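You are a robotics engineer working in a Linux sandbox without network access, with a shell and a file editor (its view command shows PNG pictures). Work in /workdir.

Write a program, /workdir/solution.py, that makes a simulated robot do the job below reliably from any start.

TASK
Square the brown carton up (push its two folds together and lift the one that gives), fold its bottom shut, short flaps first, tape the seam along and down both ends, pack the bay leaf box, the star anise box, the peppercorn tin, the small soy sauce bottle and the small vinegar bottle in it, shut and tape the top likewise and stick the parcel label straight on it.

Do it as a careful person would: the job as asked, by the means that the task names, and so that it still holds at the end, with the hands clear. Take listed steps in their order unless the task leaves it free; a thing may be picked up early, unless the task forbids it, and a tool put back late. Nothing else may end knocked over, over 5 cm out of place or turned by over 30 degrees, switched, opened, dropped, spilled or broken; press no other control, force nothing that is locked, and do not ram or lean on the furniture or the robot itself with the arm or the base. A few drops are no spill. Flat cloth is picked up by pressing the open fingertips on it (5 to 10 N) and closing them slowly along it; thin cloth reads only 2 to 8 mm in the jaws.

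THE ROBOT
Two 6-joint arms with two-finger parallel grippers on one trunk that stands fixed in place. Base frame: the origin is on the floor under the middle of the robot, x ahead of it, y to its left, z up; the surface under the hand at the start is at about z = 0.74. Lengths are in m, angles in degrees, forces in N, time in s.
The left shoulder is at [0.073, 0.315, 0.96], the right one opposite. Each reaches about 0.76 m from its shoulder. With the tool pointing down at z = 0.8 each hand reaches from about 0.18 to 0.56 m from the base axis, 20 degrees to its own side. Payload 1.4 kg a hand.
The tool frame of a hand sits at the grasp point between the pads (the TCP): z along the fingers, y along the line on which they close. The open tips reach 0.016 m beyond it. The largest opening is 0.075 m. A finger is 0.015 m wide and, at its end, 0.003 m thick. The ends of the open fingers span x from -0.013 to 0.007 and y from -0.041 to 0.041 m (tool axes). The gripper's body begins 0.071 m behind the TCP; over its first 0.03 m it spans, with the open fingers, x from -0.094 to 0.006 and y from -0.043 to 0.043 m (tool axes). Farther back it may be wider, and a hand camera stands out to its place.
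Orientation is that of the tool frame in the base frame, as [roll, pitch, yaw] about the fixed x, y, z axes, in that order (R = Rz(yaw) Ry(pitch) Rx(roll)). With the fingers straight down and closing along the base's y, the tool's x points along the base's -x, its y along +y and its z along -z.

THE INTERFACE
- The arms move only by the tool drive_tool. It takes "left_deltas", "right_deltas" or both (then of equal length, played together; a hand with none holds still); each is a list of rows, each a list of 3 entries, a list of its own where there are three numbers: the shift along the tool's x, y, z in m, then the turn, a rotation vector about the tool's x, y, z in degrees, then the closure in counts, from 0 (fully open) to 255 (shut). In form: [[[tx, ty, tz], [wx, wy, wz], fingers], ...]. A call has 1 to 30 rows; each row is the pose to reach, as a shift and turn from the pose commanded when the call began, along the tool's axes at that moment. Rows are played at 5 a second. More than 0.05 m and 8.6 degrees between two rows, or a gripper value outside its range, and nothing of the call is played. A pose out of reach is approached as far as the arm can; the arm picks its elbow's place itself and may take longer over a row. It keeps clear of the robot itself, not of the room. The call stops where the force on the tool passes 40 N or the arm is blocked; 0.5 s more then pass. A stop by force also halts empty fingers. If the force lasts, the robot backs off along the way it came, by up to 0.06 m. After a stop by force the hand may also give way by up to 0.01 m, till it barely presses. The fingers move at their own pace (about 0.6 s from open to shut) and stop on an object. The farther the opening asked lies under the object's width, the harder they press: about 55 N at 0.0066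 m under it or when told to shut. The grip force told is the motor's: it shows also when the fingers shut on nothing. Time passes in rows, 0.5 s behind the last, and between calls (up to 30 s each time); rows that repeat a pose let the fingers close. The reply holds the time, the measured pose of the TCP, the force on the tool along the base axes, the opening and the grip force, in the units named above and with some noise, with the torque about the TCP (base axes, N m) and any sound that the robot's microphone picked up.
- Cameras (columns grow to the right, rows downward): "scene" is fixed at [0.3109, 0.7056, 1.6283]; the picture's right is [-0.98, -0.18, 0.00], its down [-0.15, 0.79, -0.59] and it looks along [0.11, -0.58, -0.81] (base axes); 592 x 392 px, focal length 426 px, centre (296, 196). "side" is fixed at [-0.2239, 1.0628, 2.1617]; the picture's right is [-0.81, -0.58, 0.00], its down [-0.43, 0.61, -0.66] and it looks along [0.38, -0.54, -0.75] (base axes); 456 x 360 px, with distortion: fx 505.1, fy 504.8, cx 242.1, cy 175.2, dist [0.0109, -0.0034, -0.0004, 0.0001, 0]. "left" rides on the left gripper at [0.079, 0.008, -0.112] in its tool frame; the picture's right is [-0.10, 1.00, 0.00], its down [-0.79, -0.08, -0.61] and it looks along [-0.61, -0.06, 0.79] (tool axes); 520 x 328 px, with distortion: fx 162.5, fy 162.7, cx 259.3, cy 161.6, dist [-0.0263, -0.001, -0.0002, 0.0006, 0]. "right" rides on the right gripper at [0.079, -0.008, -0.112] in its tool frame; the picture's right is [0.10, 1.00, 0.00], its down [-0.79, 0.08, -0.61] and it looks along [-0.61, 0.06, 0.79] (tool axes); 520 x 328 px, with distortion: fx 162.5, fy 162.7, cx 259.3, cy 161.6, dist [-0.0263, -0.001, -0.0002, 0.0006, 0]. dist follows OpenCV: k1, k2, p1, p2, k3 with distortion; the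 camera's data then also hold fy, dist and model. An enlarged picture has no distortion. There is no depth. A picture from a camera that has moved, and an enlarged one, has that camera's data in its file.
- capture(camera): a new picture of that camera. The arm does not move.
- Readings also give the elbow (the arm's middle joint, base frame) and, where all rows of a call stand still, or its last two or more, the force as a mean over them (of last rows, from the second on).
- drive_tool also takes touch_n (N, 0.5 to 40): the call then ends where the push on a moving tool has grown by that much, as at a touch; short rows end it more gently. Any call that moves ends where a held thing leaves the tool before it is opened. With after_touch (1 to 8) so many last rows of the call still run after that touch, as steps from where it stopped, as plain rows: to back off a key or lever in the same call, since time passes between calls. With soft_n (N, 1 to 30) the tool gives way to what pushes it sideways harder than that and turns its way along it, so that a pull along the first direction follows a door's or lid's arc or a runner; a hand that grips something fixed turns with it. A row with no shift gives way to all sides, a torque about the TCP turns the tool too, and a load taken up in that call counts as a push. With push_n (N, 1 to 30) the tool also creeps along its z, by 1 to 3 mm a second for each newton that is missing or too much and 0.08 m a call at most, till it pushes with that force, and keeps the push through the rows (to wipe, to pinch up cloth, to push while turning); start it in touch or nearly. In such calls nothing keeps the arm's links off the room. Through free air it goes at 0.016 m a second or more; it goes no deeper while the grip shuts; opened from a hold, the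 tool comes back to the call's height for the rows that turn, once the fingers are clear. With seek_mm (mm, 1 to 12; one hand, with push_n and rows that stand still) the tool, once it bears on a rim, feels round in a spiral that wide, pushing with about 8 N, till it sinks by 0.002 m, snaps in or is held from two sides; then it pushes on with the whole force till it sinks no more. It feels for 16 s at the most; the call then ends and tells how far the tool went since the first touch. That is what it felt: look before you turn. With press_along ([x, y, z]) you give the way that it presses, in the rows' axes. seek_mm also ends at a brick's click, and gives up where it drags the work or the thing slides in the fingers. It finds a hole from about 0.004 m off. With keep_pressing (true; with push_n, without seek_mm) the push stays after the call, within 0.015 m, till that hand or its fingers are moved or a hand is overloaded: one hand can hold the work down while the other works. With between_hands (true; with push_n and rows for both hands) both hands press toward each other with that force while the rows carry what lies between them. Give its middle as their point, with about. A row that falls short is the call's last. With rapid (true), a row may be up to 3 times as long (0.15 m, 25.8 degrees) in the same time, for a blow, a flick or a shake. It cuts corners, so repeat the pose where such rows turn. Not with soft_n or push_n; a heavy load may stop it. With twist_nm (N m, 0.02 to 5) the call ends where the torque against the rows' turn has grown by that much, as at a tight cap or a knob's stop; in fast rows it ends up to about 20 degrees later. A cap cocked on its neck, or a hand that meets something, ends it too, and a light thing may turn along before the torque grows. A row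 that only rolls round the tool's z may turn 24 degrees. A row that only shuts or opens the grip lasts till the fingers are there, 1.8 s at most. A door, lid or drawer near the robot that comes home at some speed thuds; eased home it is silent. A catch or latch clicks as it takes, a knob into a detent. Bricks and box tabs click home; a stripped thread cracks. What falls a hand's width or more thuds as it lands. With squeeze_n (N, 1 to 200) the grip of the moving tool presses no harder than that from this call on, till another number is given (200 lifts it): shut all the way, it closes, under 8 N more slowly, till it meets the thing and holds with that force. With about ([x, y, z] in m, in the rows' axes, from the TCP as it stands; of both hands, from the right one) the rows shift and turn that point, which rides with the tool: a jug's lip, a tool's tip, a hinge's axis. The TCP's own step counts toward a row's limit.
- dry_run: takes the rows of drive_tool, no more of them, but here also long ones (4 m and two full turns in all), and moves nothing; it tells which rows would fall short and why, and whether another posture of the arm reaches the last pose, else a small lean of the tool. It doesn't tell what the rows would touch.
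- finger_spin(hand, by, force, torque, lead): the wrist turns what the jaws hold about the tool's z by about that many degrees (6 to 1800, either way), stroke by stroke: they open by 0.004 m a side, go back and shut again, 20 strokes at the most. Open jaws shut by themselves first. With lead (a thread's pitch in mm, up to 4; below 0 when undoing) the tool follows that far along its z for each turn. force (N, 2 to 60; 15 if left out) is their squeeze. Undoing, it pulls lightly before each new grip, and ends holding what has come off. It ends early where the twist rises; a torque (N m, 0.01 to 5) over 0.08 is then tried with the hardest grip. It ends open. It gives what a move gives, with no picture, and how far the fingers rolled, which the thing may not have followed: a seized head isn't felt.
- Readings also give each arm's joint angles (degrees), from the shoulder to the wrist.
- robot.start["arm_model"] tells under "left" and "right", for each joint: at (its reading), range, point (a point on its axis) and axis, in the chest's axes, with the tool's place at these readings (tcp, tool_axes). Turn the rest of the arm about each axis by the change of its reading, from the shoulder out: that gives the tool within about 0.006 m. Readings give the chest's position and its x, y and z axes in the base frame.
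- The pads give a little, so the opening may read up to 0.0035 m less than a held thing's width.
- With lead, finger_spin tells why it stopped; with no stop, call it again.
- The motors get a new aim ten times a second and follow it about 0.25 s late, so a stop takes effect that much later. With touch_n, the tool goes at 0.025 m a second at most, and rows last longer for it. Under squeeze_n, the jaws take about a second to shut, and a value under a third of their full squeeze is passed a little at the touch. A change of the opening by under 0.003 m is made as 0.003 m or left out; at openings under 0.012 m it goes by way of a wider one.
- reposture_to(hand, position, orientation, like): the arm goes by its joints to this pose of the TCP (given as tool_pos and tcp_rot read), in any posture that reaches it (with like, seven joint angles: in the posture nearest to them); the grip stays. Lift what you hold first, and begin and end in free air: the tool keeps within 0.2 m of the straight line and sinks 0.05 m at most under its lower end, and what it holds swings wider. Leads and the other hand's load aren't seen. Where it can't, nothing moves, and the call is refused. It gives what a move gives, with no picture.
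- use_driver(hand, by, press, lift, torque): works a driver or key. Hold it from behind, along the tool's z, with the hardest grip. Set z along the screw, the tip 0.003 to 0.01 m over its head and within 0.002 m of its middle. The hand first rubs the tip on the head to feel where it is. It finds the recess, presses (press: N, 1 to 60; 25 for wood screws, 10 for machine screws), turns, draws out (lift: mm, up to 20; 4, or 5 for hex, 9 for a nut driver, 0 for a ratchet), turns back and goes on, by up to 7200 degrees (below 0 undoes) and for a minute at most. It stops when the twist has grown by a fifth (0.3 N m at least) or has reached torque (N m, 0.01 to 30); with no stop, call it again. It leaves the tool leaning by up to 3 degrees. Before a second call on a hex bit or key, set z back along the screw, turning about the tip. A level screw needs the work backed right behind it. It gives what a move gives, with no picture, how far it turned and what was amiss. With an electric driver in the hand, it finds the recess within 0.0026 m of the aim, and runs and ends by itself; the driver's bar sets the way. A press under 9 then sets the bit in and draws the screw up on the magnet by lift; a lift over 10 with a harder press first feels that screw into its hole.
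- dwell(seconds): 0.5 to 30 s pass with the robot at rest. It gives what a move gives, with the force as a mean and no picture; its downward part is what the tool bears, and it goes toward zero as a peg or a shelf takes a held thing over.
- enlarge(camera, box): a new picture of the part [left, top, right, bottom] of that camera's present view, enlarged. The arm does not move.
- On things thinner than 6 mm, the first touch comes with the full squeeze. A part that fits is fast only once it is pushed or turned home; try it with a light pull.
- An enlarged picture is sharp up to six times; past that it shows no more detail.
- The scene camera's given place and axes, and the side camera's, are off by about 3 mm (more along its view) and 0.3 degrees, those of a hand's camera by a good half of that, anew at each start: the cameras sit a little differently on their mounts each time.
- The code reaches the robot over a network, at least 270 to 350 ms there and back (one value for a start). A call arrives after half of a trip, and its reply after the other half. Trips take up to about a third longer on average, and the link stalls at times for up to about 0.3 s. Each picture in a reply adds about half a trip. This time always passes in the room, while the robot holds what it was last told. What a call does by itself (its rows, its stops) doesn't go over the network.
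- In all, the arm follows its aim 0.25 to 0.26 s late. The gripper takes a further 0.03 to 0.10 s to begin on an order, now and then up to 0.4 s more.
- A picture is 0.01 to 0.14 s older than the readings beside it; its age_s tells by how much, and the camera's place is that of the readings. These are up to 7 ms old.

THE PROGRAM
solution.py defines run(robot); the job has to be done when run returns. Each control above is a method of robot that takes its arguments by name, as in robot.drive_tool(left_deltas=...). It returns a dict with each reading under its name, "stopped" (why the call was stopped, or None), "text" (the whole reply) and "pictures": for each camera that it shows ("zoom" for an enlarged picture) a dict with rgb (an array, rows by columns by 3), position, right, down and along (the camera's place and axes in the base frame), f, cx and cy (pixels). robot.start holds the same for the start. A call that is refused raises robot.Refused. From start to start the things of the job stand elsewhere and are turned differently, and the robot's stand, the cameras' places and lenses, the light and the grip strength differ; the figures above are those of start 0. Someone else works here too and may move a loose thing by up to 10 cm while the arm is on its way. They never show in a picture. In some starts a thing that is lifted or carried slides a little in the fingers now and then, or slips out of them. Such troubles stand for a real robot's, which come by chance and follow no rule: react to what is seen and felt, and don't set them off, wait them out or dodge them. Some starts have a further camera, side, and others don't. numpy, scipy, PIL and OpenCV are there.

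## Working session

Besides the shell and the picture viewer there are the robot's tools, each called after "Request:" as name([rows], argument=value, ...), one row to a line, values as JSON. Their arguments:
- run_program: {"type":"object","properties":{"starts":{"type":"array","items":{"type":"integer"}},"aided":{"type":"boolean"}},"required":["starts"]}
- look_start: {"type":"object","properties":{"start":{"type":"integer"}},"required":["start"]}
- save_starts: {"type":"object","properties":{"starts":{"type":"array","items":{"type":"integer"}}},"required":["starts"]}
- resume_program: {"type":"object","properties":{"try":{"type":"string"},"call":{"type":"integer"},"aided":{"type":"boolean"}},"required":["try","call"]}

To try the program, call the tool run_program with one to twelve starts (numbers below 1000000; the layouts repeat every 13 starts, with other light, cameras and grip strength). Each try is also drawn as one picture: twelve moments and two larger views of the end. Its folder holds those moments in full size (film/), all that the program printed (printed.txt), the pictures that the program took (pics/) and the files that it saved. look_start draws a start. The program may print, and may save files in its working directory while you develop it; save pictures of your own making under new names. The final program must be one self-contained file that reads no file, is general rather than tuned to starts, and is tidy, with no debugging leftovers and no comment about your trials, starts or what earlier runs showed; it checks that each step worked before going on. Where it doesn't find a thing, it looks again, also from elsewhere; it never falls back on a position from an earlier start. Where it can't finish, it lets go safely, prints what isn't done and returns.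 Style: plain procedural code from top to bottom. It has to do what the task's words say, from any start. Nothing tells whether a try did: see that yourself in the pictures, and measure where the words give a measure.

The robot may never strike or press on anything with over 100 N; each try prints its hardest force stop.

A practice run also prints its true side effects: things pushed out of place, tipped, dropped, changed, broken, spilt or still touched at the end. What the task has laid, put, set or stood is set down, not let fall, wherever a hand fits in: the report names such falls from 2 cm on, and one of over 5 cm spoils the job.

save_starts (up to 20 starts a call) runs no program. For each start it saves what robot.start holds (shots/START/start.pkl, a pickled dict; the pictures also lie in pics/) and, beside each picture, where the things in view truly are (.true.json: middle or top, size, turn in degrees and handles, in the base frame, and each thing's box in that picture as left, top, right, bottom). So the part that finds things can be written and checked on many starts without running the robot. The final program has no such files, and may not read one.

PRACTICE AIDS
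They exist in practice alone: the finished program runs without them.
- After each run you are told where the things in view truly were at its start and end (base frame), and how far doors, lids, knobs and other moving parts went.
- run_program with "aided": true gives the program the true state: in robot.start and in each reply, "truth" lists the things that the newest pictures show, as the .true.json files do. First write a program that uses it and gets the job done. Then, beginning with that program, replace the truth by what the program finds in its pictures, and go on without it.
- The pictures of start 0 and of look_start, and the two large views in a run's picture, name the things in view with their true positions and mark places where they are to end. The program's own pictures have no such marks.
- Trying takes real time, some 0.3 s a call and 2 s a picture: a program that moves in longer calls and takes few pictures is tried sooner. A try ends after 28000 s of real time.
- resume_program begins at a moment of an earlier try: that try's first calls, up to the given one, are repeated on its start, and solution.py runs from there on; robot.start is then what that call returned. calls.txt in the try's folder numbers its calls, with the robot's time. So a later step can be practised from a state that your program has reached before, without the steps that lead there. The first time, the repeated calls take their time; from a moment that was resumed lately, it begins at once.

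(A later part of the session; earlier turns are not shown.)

```bash
cd /workdir; cat new/l_turn.py new/i_open.py
```

```text
# ---------------------------------------------------------------- turning the carton over

PIVOT, HEEL = np.array([0.0, 0.078, HALF[2] - 0.018]), np.array([0.0, 0.003 - HALF[1], -ON_FLAPS])
REACH = np.linalg.norm(PIVOT - HEEL)
ON_END = pose([0, 0, END - ON_FLAPS], rot(X, 90))
END_GRIPS = np.array([flap_grip(*option) for option in long_flap_grips(("far", "near"), range(-40, 41, 10), 0.02)])


def nips(hand):
    """Tool poses, in a level frame on the axis that the carton swings about, with a corner of the lower pad on a long wall and the other finger above it."""
    s, poses, corners, own = SIDE[hand], [], [], hand_balls(WIDE)
    swept = [block(pose(NONE, rot(X, angle)) @ pose(-PIVOT), [-ON_SIDE, -END, -ON_FLAPS], [ON_SIDE, END, TOP]) for angle in range(0, 91, 15)]
    for skew, tilt, roll in itertools.product((-45, -30, -15, 15, 30, 45), (50, 60, 70), (-105, -90, -75, 75, 90, 105)):
        R = leaning(90 + 90 * s + skew, tilt, roll)
        corner = TIP + [-0.01 * s * np.sign(R[0, 0]), -WIDE / 2 * np.sign(R[2, 1]), 0]
        T = tip_at(s * ON_SIDE * X, R, corner)
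        if WIDE * abs(R[2, 1]) > 0.056 and abs(R[0, 0]) > 0.24 and (gaps(apply(T, own[:, :3]), swept) - own[:, 3])[own[:, 2] < -0.03].min() > 0.011:
            poses.append(T)
            corners.append(corner)
    return np.array(poses), np.array(corners)


def swing(B, then):
    """The way of that level frame, for a carton that stands at B and is to lie on its end where it would stand at then."""
    first, heel = B @ pose(PIVOT), apply(then @ ON_END, HEEL) * (X + Y) + TABLE * UP
    arc = [pose(heel + REACH * (cos(a) * UP - sin(a) * then[:3, 1]), then[:3, :3]) for a in np.linspace(0, math.degrees(math.acos((PIVOT[1] + END - 0.004) / REACH)), 7)]
    top = moved(first, (TABLE + REACH + 0.012 - first[2, 3]) * UP)
    return [first] + line(first, top, 0.02) + line(top, moved(arc[0], 0.012 * UP), 0.03, 8.0) + arc[1:]


def upturned(B):
    return B @ pose(NONE, rot(X, 180))


def tumble(B, W, n):
    """Poses of the carton, just clear of the table, from lying on an end to standing at W."""
    corners = np.array(list(itertools.product([0], [-END, END], [-ON_BOTTOM, ON_FLAPS])))
    path = []
    for s in np.linspace(0, 1, n):
        R = rot(UP, s * wrap(yaw_of(W) - yaw_of(B))) @ B[:3, :3] @ rot(X, 90 * s)
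        path.append(pose([*(B[:2, 3] + s * (W[:2, 3] - B[:2, 3])), TABLE + 0.015 - (corners @ R[2]).min()], R))
    return path


def end_grip(B, W, there):
    """The room, the hand, the number of its grip and the landing for standing the carton up from its end."""
    flaws = 2 * np.abs(END_GRIPS[:, 1, 3]) - 0.2 * np.abs(END_GRIPS[:, 2, 2])
    return best_tipping(B, room_for(B, END_GRIPS, room("carton")), W, there, flaws, lambda T, k: np.array(tumble(B, T, 13)) @ END_GRIPS[k])


def nip_options(B):
    """For each hand the nips that it has room for on the carton standing at B: their poses, their corners and that room."""
    blocks, options = room("carton"), {}
    for hand in HANDS:
        poses, corners = nips(hand)
        score = np.min([ease(hand, B @ pose(PIVOT + shift) @ poses, blocks, (), WIDE) for shift in (0.035 * SIDE[hand] * X, NONE, 0.1 * UP)], 0)
        options[hand] = [v[score > min(0.5, score.max() - 0.1)] for v in (poses, corners, score)]
    return options


def nip_scores(options, way):
    blocks = room("carton")
    return {hand: np.min([first] + [ease(hand, T @ poses, blocks, (), WIDE) for T in way[::-3][:4] + [way[-1] @ pose(0.035 * SIDE[hand] * X)]], 0)
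            for hand, (poses, _, first) in options.items()}


def carry(goal, way_of):
    """Nips the standing carton high up between two pads, takes it along way_of(where it stands, the place that goal chooses) and returns that place."""
    for _ in range(4):
        B = S["things"]["carton"]
        options = nip_options(B)
        then = goal(B, options)
        grips = {hand: [v[score.argmax()] for v in options[hand][:2]] for hand, score in nip_scores(options, way_of(B, then)).items()}
        log("  nip room", [score.max().round(2) for score in nip_scores(options, way_of(B, then)).values()])  #dbg
        for hand, (T, _) in grips.items():
            travel(hand, B @ pose(PIVOT + 0.035 * SIDE[hand] * X + 0.01 * UP) @ T, room(), WIDE)
        if find_carton():
            break
    way = way_of(S["things"]["carton"], then)

    def nip(F, force, off=0.0):
        out = {hand: SIDE[hand] * F[:3, 0] for hand in HANDS}
        misses = servo({hand: effort(moved(F @ T, off * out[hand]), -force * out[hand], np.cross(F[:3, :3] @ T[:3, :3] @ corner, -force * out[hand]), out[hand] * (force > 0), corner)
                        for hand, (T, corner) in grips.items()}, 0.012)
        if max(np.abs(m).max() for m in misses.values()) > 0.012: log("  nip", mm(F[:3, 3]), force, *[mm(m @ F[:3, :3]) for m in misses.values()])  #dbg

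    for force, off in ((0, 0.02), (0, 0.01), (0, 0.006), (3, 0), (8, 0)):
        nip(way[0], force, off)
    for F in way[1:]:
        nip(F, 8)
    for force, off in ((3, 0), (0, 0.01), (0, 0.035)):
        nip(way[-1], force, off)
    return then


def end_place(B, options, W, there):
    """Where the carton that stands at B is best laid on its end."""
    def further(then):
        score, _, _, landing = end_grip(upturned(then @ ON_END), W, there)
        fuss = np.add(apart(B, then), apart(then, landing)) @ [0.25, 0.0008]
        return min(*[score.max() for score in nip_scores(options, swing(B, then)).values()], score, 0.75) - fuss

    needs, places = [(hand, inv(B) @ swing(B, B)[-1] @ options[hand][0], WIDE, None) for hand in HANDS], []
    for hand, score in zip(HANDS, there.max(0)):
        ends = backed(upturned(ON_END) @ END_GRIPS[score > min(0.7, score.max() - 0.05)][::3], 0.06)
        places.append(best_place([(hand, ends, 0.045, None)] + needs, ON_FLAPS, np.arange(30, 131, 10), further, 0.025))
    log("  end place", round(max(place[1] for place in places), 2))  #dbg
    return max(places, key=lambda place: place[1])[0]


def lay_on_end(W, there):
    """Lifts the carton so that it swings between the two pads, and lowers it onto its right end."""
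    then = carry(lambda B, options: end_place(B, options, W, there), swing)
    S["things"]["carton"] = then
    expect(upturned(then @ ON_END), OPEN, SHUT)
    find_carton()
    if stands():
        raise Trouble("the carton has not swung onto its end")


def stand_from_end(W, there):
    """Pinches a long flap of the carton that lies on its end, and stands it on its bottom."""
    score, hand, k, landing = end_grip(S["things"]["carton"], W, there)
    log("  end grip", hand, round(score, 2), mm(END_GRIPS[k, :3, 3]), END_GRIPS[k, :3, 2], mm(landing[:2, 3]), round(yaw_of(landing)))  #dbg
    rest(OTHER[hand])
    pinch({hand: END_GRIPS[k]}, 55)
    way = tumble(S["things"]["carton"], landing, 25)
    expect(landing, OPEN, SHUT)
    play({hand: [T @ END_GRIPS[k] for T in way]})
    go(hand, moved(landing @ END_GRIPS[k], -0.003 * UP), step=0.004)
    let_flaps_go([hand], 0.03)
    find_carton()
    log("  stood", truth_line("stood"))  #dbg
    if not stands():
        raise Trouble("the carton has fallen back")


def turn_over():
    W, there = landings(ON_BOTTOM, END_GRIPS)
    if S["upper"] == SHUT:
        lay_on_end(W, there)
    if not stands():
        stand_from_end(W, there)
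    slide_to(packing_place())
    let_flaps_go(HANDS, 0.03)


# ---------------------------------------------------------------- squaring the carton up and standing it up

FOLD_AXES = {"left": aim([0.25, -0.25, -1], [0, 1, -0.25]), "right": aim([0.3, 0.65, -1], [0, 1, 0.65])}
OUTSIDE = {"left": 0.132, "right": -0.287}


def beside_fold(hand, y, z):
    return S["things"]["carton"] @ tip_at([S["on fold"], y, z], FOLD_AXES[hand])


def room_at_folds(shift, x):
    """The room that the hands have at the folds, at x along them, if the flat carton is shifted to the right."""
    C, blocks = S["things"]["carton"], room("carton")[1:]
    return min(0.7, *[ease(hand, C @ tip_at([x, y - shift, 0], FOLD_AXES[hand])[None], blocks, spare=0.03, touch=0)[0] for hand, y in OUTSIDE.items()])


def draw_aside(shift):
    """Presses the right fingertips on the flat carton and draws it to the right."""
    S["on fold"] = 0.0
    travel("right", beside_fold("right", -0.19, 0.045), room(), 0.0)
    if look_again("carton"):
        C = S["things"]["carton"]
        for y, z, force in [(0, 0.02, 0), (0, 0.006, 3)] + [(y, 0.006, 6) for y in np.linspace(0, shift, 5)] + [(shift, 0.045, 0)]:
            miss = servo({"right": effort(beside_fold("right", -0.19 - y, z), -force * (UP + 0.4 * (y > 0) * C[:3, 1]), free=UP * (force > 0))})
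            log("  draw", mm(y), force, mm(miss["right"]))  #dbg
        S["things"]["carton"] = C @ pose(-shift * Y)
        look_again("carton")


def come_to_folds():
    """Takes the shut fingertips to just over the table beside both folds; the carton is first drawn off things that stand too near."""
    options = list(itertools.product(np.arange(0, 0.11, 0.01), (-0.012, 0.0, -0.02, 0.012, 0.02)))
    for _ in range(6):
        shift, S["on fold"] = max(options, key=lambda option: room_at_folds(*option) - option[0] - 0.25 * (option[0] > 0))
        log("  folds", shift, S["on fold"], round(room_at_folds(shift, S["on fold"]), 2))  #dbg
        if shift:
            draw_aside(shift)
            continue
        for hand in ("right", "left"):
            travel(hand, beside_fold(hand, OUTSIDE[hand], 0.045), room(), 0.0)
        if look_again("carton"):
            return
    raise Trouble("the hands do not get to the carton's folds")


def feel_table():
    """Rests the fingertips on the table beside both folds, and puts the arms' measure right by it; returns how high the tips read."""
    come_to_folds()
    for z in (-0.012, -0.022, -0.032):
        together({hand: [beside_fold(hand, OUTSIDE[hand], z)] for hand in HANDS}, 0.008)
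        if all(tip_of(hand)[2] > TABLE + z + 0.008 for hand in HANDS):
            break
    together({hand: [beside_fold(hand, OUTSIDE[hand], tip_of(hand)[2] - TABLE - 0.006)] for hand in HANDS}, 0.008)
    log("  touched", z, *[mm(tip_height(here(hand)) - TABLE) for hand in HANDS])  #dbg
    solve_flaws(*S["survey"], [(hand, read_pose(hand), TABLE) for hand in HANDS])
    S["told"] = {hand: truly(hand, S["sent"][hand]) for hand in HANDS}
    pictures = [dict(picture, T=camera_pose(picture)) for picture in S["last seen in"]]
    S["things"]["carton"] = search("carton", pictures, S["things"]["carton"][:3, 3], 0.02)[0]
    return {hand: tip_of(hand)[2] - TABLE for hand in HANDS}


def keep_heights(heights, shifts=dict.fromkeys(HANDS, NONE), tries=1):
    """Shifts the hands and brings their fingertips to these heights above the table."""
    for _ in range(tries):
        misses = {hand: TABLE + heights[hand] - tip_of(hand)[2] for hand in HANDS}
        if tries > 1 and max(map(abs, misses.values())) < 0.0005:
            break
        together({hand: [moved(told(hand), shifts[hand] + misses[hand] * UP)] for hand in HANDS}, 0.005)


def fold_arc(R, angle):
    """The right tool, which met the flat carton's fold at R, where that fold is when the walls have opened by an angle."""
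    C = S["things"]["carton"]
    shift = 0.15 * (1 - cos(angle)) * C[:3, 1] + (0.15 * sin(angle) - 0.017 * angle / 90) * UP
    return pose(R[:3, 3] + shift, rot(C[:3, 0], 0.3 * min(angle, 70)) @ R[:3, :3])


def break_fold(ground, height, force):
    """Pushes the folds together, the right one at a height, and lifts that one; tells how it went and where both tools met the folds."""
    across, heights = S["things"]["carton"][:3, 1], {"left": ground["left"] - 0.0005, "right": ground["right"] + height}
    together({"left": [beside_fold("left", 0.128, heights["left"])], "right": [beside_fold("right", -0.28, heights["right"])]}, 0.008)
    keep_heights(heights, tries=6)
    for _ in range(4):
        keep_heights(heights, {"left": -0.006 * across, "right": 0.008 * across})
    keep_heights(heights, tries=5)
    L, R = here("left"), here("right")

    def span():
        return np.linalg.norm(tip_of("left") - tip_of("right"))

    def squeeze(angle, push):
        together({"left": [pushing("left", L, -0.85 * push * across - 2 * UP)], "right": [pushing("right", fold_arc(R, angle), push * (across - 0.05 * UP))]}, 0.008)
        log("  squeeze", angle, push, mm(tip_of("right") - apply(R, TIP)), mm(tip_of("left") - apply(L, TIP)), "span", mm(span()), truth_line())  #dbg

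    log("  at folds", *[mm(apply(inv(S["things"]["carton"]), tip_of(hand))) for hand in HANDS], "want", mm(heights["right"]), "span", mm(span()))  #dbg
    squeeze(0, 7)
    flat = span()
    outcome = "over" if flat < 0.354 else None
    for angle, push in ((7, 12), (10, force), (22, 0.8 * force), (34, 8)):
        if outcome is None:
            squeeze(angle, push)
            outcome = "over" if flat - span() > 0.01 + angle / 2000 else None
    if outcome is None and flat - span() > 0.0065:
        return "open", L, R
    R = moved(R, 0.02 * UP * (outcome == "over"))
    together({"left": [pushing("left", L, -4 * across - 2 * UP)], "right": [pushing("right", R, 3 * across)]}, 0.008)
    together({"left": [L, beside_fold("left", OUTSIDE["left"], 0.02)], "right": [R, beside_fold("right", OUTSIDE["right"], 0.025)]}, 0.008)
    return outcome, L, R


def lean_over(L, R):
    """Opens the walls on and leans them far over the other way, until their creases keep them square.

    The left hand leans out of their way, off the table, where it would stick; the carton slides to the right as far as that hand needs room."""
    C = S["things"]["carton"]
    ahead, across = C[:3, 0], C[:3, 1]
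    way_back = 0.003 * np.arange(11)[:, None] * (across + 1.5 * UP)

    def left(slide, lean, up=0.008):
        return tip_at(apply(L, TIP) - slide * across + up * UP, rot(ahead, -lean) @ L[:3, :3])

    def right(slide, angle):
        return moved(fold_arc(R, angle), -slide * across), max(3, 8 - angle / 20) * rot(ahead, -24) @ across

    blocks = room("carton")[1:]
    slide = max(np.arange(0, 0.13, 0.01), key=lambda s: min(0.7, *ease("left", moved(left(s, 40, 0), way_back), blocks, spare=0.04, touch=0)) - s)
    play({"right": [pushing("right", *right(0, angle)) for angle in np.linspace(37, 56, 7)]})
    steps = [(s, 0) for s in np.linspace(0, slide, math.ceil(slide / 0.025) + 1)] + [(slide, lean) for lean in (13, 27, 40)]
    for s, lean in steps:
        S["trim"]["right"] = NONE
        miss = servo({"left": effort(left(s, lean), -4 * across), "right": effort(*right(s, 56))})
        log("  slide", mm(s), lean, mm(miss["left"]), mm(miss["right"]), truth_line())  #dbg
    servo({"left": effort(left(slide, 40, 0), -4 * across - 3 * UP)})
    play({"right": [pushing("right", *right(slide, angle)) for angle in np.linspace(59, 122, 20)]})
    log("  over", mm(slide), mm(tip_of("right") - apply(right(slide, 122)[0], TIP)), mm(tip_of("left") - apply(left(slide, 40, 0), TIP)), truth_line("over"))  #dbg
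    S["things"]["carton"] = tipped((tip_of("left") - S["on fold"] * ahead - 0.113 * across)[:2], yaw_of(C), 0)
    S["upper"], S["lower"] = dict(OPEN), dict(OPEN)
    for _ in range(4):
        wait(30)
    play({"right": [moved(here("right"), s * (0.08 * UP - 0.1 * across)) for s in np.linspace(0, 1, 12)], "left": list(moved(here("left"), way_back))})


def square_up():
    if not S["upper"]:
        ground, height, force = feel_table(), 0.0085, 18
        for _ in range(12):
            outcome, L, R = break_fold(ground, height, force)
            if outcome == "open":
                break
            height, force = (height - 0.0014, force) if outcome == "over" else (height + 0.0009, 21)
            look_again("carton")
        else:
            raise Trouble("the carton does not open")
        lean_over(L, R)
    find_carton()
    log("  square", truth_line("square"))  #dbg
    if abs(S["shear"]) > 22:
        raise Trouble("the carton does not stay square")


def long_flap_grips(names, slants, deep):
    """Ways to pinch the open carton's long flaps with the hand clear of the other flaps, as arguments for flap_grip."""
    own = hand_balls(0.045)
    options = itertools.product(names, [0], np.arange(-0.06, 0.07, 0.02), slants, (1, -1), [deep])
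    return [option for option in options if (gaps(apply(flap_grip(*option), own[:, :3]), carton_blocks(pose(), OPEN, SHUT, option[:1])) - own[:, 3]).min() > 0.02]


def room_for(B, grips, blocks):
    """The room that each hand has for each of some grips on the carton at B."""
    return np.array([np.minimum(*[ease(hand, T, blocks, (), 0.045) for T in (B @ grips, backed(B @ grips, 0.06))]) for hand in HANDS])


def landings(height, grips):
    """Places from which the standing carton can be slid on, and the room that the hands have there for some grips."""
    W, score, _ = good_places(SLIDING_NEEDS, height, np.arange(-15, 46, 15), 0.04)
    score = np.minimum(score, [between_arms(T) for T in W])
    W = W[score > min(0.7, score.max() - 0.1)]
    return W, np.array([room_for(T, grips, room("carton")) for T in W])


def best_tipping(B, first, W, there, flaws, way_of):
    """The room, the hand, the grip's number and the landing for tipping the carton up from B; way_of gives the tool's poses for a landing and a grip."""
    score, blocks, choices = np.minimum(there, first), room("carton"), []
    flaws = flaws + 0.4 * np.linalg.norm(W[:, :2, 3] - B[:2, 3], axis=1)[:, None, None]
    for w, h, k in zip(*np.unravel_index(np.argsort(flaws - np.minimum(score, 0.8), None)[:60:3], score.shape)):
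        least = min(score[w, h, k], ease(HANDS[h], way_of(W[w], k), blocks).min())
        choices.append((min(least, 0.8) - flaws[w, 0, k], least, HANDS[h], k, W[w]))
    return max(choices, key=lambda choice: choice[0])[1:]


def hooking(B, W, option, tilt, tips):
    """Poses of a tool that comes at the lying carton's highest flap with a tilt, lifts it until the two are in line, and tips the carton up to W."""
    yaw, path = math.degrees(math.atan2(-B[1, 2], -B[0, 2])), []
    for tip in tips:
        pivot, share = B[:2, 3] - B[:2, 2] * (ON_FLAPS * (1 - cos(tip)) + ON_SIDE * sin(tip)), ramp(tip, tilt, 90)
        share = share * share * (3 - 2 * share)
        carton = tipped(pivot + share * (W[:2, 3] - pivot), yaw + share * (yaw_of(W) - yaw), tip, 0.012 * min(1, 5 * share))
        path.append(carton @ flap_grip(*option, max(tilt - tip, 0)))


def stand_up():
    """Hooks the lying carton's highest flap and stands the carton on the flaps of its other end."""
    options = [(option, tilt) for option in long_flap_grips(["far"], range(-60, 61, 15), 0.014) for tilt in (20, 30, 40)]
    flaws = np.array([tilt / 150 + 2 * abs(option[2]) + abs(option[3]) / 400 for option, tilt in options])
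    W, there = landings(ON_FLAPS, np.array([flap_grip(*option) for option, _ in options]))
    for _ in range(5):
        B = S["things"]["carton"]
        first = room_for(B, np.array([flap_grip(*option, tilt) for option, tilt in options]), room("far"))
        score, hand, k, landing = best_tipping(B, first, W, there, flaws, lambda T, k: hooking(B, T, *options[k], (30, 45, 60, 75, 90)))
        option, tilt = options[k]
        log("  stand-up", hand, np.round(option[2:], 2), tilt, mm(landing[:2, 3]), round(yaw_of(landing)), round(score, 2))  #dbg
        rest(OTHER[hand])
        travel(hand, backed(B @ flap_grip(*option, tilt), 0.06), room(), 0.05)
        if find_carton():
            break
    B = S["things"]["carton"]
    settle(hand, backed(B @ flap_grip(*option, tilt), 0.06))
    go(hand, told(hand) @ pose([0, 0, 0.06]), step=0.012)
    log("  at flap", mm(tip_of(hand) - apply(B @ flap_grip(*option, tilt), TIP)), truth_line("at flap"))  #dbg
    for tip in range(10, tilt + 1, 10):
        S["opening"][hand] = 0.012 + 0.04 * sin(tilt - tip) / cos(tilt - tip)
        go(hand, *hooking(B, landing, option, tilt, (tip - 5, tip)), step=0.012)
    jaws(hand, 0.0, squeeze_n=20)
    log("  hooked", width(hand), truth_line("hooked"))  #dbg
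    if not 0.0015 < width(hand) < 0.006:
        raise Trouble("the carton's flap was missed")
    expect(landing, OPEN, OPEN)
    play({hand: list(hooking(B, landing, option, tilt, np.linspace(tilt, 90, 22)[1:]))})
    go(hand, moved(told(hand), -0.014 * UP), step=0.004)
    let_flaps_go([hand], 0.03)
    log("  stood", truth_line("stood"))  #dbg


def stand_on_flaps():
    if not stands():
        stand_up()
        find_carton()
    if not stands():
        raise Trouble("the carton has fallen back")
```

```bash
cd /workdir; cp -r new new_bak104; cat tmp/ed.py; cat mk.py; cat tmp/fake.py | head -120; ls x
```

```text
def sub(f, a, b, n=1):
    f = '/workdir/' + (f if '/' in f else 'new/' + f); s = open(f).read()
    assert s.count(a) >= 1 and (n == 0 or s.count(a) == n), (f, s.count(a), a[:70])
    open(f, 'w').write(s.replace(a, b))
def between(f, a, b, new):
    f = '/workdir/' + (f if '/' in f else 'new/' + f); s = open(f).read()
    i = s.index(a); j = len(s) if b is None else s.index(b, i + 1)
    open(f, 'w').write(s[:i] + new + s[j:])
#!/usr/bin/env python3
"""mk.py [-r try ckpt] [-l last] [-q] [extra files]  |  mk.py final"""
import sys,glob,re,py_compile
a=sys.argv[1:]; resume=None; last=99; chatty=True; extra=[]
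final=a==['final']
while a and not final:
    x=a.pop(0)
    if x=='-r': resume=(glob.glob('/workdir/runs/'+a.pop(0)+'*')[0].split('/')[-1],int(a.pop(0)))
    elif x=='-l': last=int(a.pop(0))
    elif x=='-q': chatty=False
    else: extra.append(x)
src=''.join(open(f).read() for f in sorted(glob.glob('/workdir/new/[a-y]_*.py'))); run=open('/workdir/new/z_run.py').read()
if final: out=''.join(l for l in (src+run).splitlines(True) if '#dbg' not in l)
else: out=src+f'RESUME={resume!r}; LAST={last}; CHATTY={chatty}\n'+open('/workdir/dev/dev.py').read()+run+''.join(open(f).read() for f in extra)
open('/workdir/solution.py','w').write(out); py_compile.compile('/workdir/solution.py',doraise=True)
if resume:
    t=re.search(rf'CHECK {resume[1]} .* t=([\d.]+)',open(f'/workdir/runs/{resume[0]}/log.txt').read()).group(1)
    print(resume[0],[l.strip() for l in open(f'/workdir/runs/{resume[0]}/calls.txt') if abs(float(l.split()[1])-float(t))<0.11])
"""Kinematic run of the whole program: fake.py [-v] layouts..."""
import sys,traceback
exec(open('/workdir/tmp/nl.py').read())
exec(open('/workdir/new/z_run.py').read())
EDGES=pickle.load(open('/workdir/tmp/edges.pkl','rb'))
FROM,UPTO=next((map(int,a.split(':')) for a in sys.argv if ':' in a),(0,99)); os.makedirs('/workdir/tmp/fk',exist_ok=True); sys.stdout.reconfigure(line_buffering=True)
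V='-v' in sys.argv; LOG=[]; D={'recent':{}}
def failed(*a): return True
def log(*a):
    s=" ".join(" ".join(str(x) for x in a).split()).replace("[ ","[")
    if V or s.startswith(('folds','place','parking','stand-up','nip room','end grip','take','staging','label grip','dab','travel','carry','over','end place')): LOG.append(s)
truth_line=said=true_roller=true_miss=lambda *a,**k:''
record_gun=record=shot=keep=after_call=carton_seen=after_look=lambda *a,**k:None
pushing=lambda hand,T,*a:T
glance=lambda *a,**k:[]
bare_spots=lambda *a:0
solve_flaws=lambda *a:1
def fit_carton(p,w,before,u,l): return before,0.0,0.3
def search(name,*a,**k): return S['things'][name],True
def label_on(T,least): return None if least==0.45 else T
def goods_inside(*a): return True
def break_fold(ground,height,force):
    together({"left":[beside_fold("left",0.116,0.002)],"right":[beside_fold("right",-0.255,0.011)]},0.008); return "open",here('left'),here('right')
_roll=roll_to
def roll_to(y,z,slope,way,force):
    rim=END+ROLLER_RADIUS
    if way[2]<0 and y>rim: y,z=rim,z-0.01
    if way[1]>0 and z>TOP+0.012: y+=0.015
    return _roll(y,z,slope,way,force)
class Fake:
    Refused=KeyError
    def __init__(s,n):
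        s.start=dict(pickle.load(open(f'/workdir/shots/{n}/start.pkl','rb')),pictures=0); s.r=dict(s.start,stopped=None,text='',time_s=0); s.calls=0; s.worst={}
        s.T={h:pose(s.r[h+'_tool_pos'],Rot.from_euler('xyz',s.r[h+'_tcp_rot'],degrees=True).as_matrix()) for h in HANDS}
    def reposture_to(s,**k): return dict(s.r)
    def dwell(s,seconds): s.r['time_s']+=seconds+0.35; s.calls+=1; return dict(s.r)
    def drive_tool(s,**k):
        st=[f.name for f in traceback.extract_stack()]; who=[x for x in st if x not in ('drive_tool','play','go','together','servo','settle','jaws','<lambda>','keep_heights','nip')]; who='/'.join(who[-2:] if who[-1] in('travel','pinch','let_flaps_go') else who[-1:])
        P={}
        for h in HANDS:
            rows=k.get(h+'_deltas')
            if not rows: continue
            P[h]=np.array([s.T[h]@pose(r[0],Rot.from_rotvec(r[1],degrees=True).as_matrix()) for r in rows]); s.T[h]=P[h][-1]; n=len(rows)
            s.r[h+'_tool_pos']=s.T[h][:3,3]; s.r[h+'_tcp_rot']=Rot.from_matrix(s.T[h][:3,:3]).as_euler('xyz',degrees=True)
            w=WIDE*(1-rows[-1][2]/255)
            if 'squeeze_n' in k and w==0:
                f=sys._getframe()
                while f.f_code.co_name not in('take_gun','take_good','pinch','stand_up','take_label'): f=f.f_back
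                w={'take_gun':0.0217,'take_label':0}.get(f.f_code.co_name,0.0028) if f.f_code.co_name!='take_good' else f.f_locals['wide']
            elif w==0 and 'travel' not in st[-3:] or w==0 and S['load'][h] is not None: w=s.r[h+'_grip_width']
            s.r[h+'_grip_width']=w
        if 'edges' in S:
            but=['carton']*('travel' not in st)+['gun']*('take_gun' in st or 'lay_gun' in st)+['label']*('take_label' in st)
            f=sys._getframe()
            while f:
                if f.f_code.co_name in('take_good','put_good'): but.append(f.f_locals['name'])
                f=f.f_back
            if 'put_good' in st and 'entry' not in st: but+=list(GOODS) if S['upper'] and np.linalg.norm(s.T['left'][:2,3]-S['things']['carton'][:2,3])<0.12 else []
            bl=room(*but)[1:]
            for h,T in P.items():
                w=s.r[h+'_grip_width']; o=OTHER[h]
                for i in range(0,len(T),2) if o in P else [None]:
                    TT=T if i is None else T[i:i+1]; balls=outline(o,s.T[o] if i is None else P[o][i])
                    e=ease(h,TT,bl,balls,w,None,0.02,0.0); j=e.argmin()
                    if e[j]<s.worst.get(who,(0.3,))[0]: s.worst[who]=(round(float(e[j]),2),h,f'{j if i is None else i}/{len(T)}',why(h,TT[j],bl,balls,w).replace('  ',' '))
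        s.r['time_s']+=0.2*n+0.85; s.calls+=1; return dict(s.r)
def fake_survey(n):
    TH=lay_things(n); TH['feeder']=TH['label']; S['things'].update(TH); S.update(edges=EDGES[n],upper=None,lower=None,survey=(0,0),whole={})
    t=LAY[n].get('goods tray'); g=[TH[k] for k in GOODS if k in TH]
    S['things']['tray']=placed(*t['centre'][:2],0.752,t['yaw']) if t else placed(*np.mean([x[:2,3] for x in g],0),0.752,yaw_of(g[0]))
    for h in HANDS: travel(h,rest_pose(h),[block(pose(),[0.2,-1,0.6],[1.2,1,0.85])])
if __name__=='__main__':
  for n in [int(a) for a in sys.argv[1:] if a.isdigit()]:
    S.clear(); R=Fake(n); begin(R); print('== layout',n,[k for k in GOODS if k not in LAY[n]] or '')
    for i,(what,step) in enumerate(STEPS):
        if i<FROM: continue
        if i==FROM>0: st,R=pickle.load(open(f'/workdir/tmp/fk/{n}_{i}.pkl','rb')); S.update(st,robot=R,adrift={})
        if i>UPTO: break
        pickle.dump(({k:v for k,v in S.items() if k!='robot'},R),open(f'/workdir/tmp/fk/{n}_{i}.pkl','wb'))
        LOG.clear(); R.worst={}; t0,c0,p0=R.r['time_s'],R.calls,time.process_time()
        try: fake_survey(n) if i==0 else step()
        except Exception as e: print('  CRASH',i,repr(e),traceback.format_exc().split('\n')[-8:-2]); break
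        finally:
            import re
            low=[l for l in LOG if V or l.startswith(('staging','travel')) or any(float(x)<0.45 for x in re.findall(r'(?:score |end place |room \[(?:np.float\d+\()?|\), np.float\d+\(|grip \w+ |stand-up.* |dab \w+ \d+ |label grip .*\] )(-?\d\.\d+)',l))]
            if low or R.worst or V: print(f' {i} t={R.r["time_s"]-t0:.0f} n={R.calls-c0} cpu={time.process_time()-p0:.0f}',' | '.join(low))
            for k,v in R.worst.items(): print('     !',k,*v)
a1.py
block.py
dry.py
fold1.py
lab1.py
look1.py
meet.py
probe.py
```

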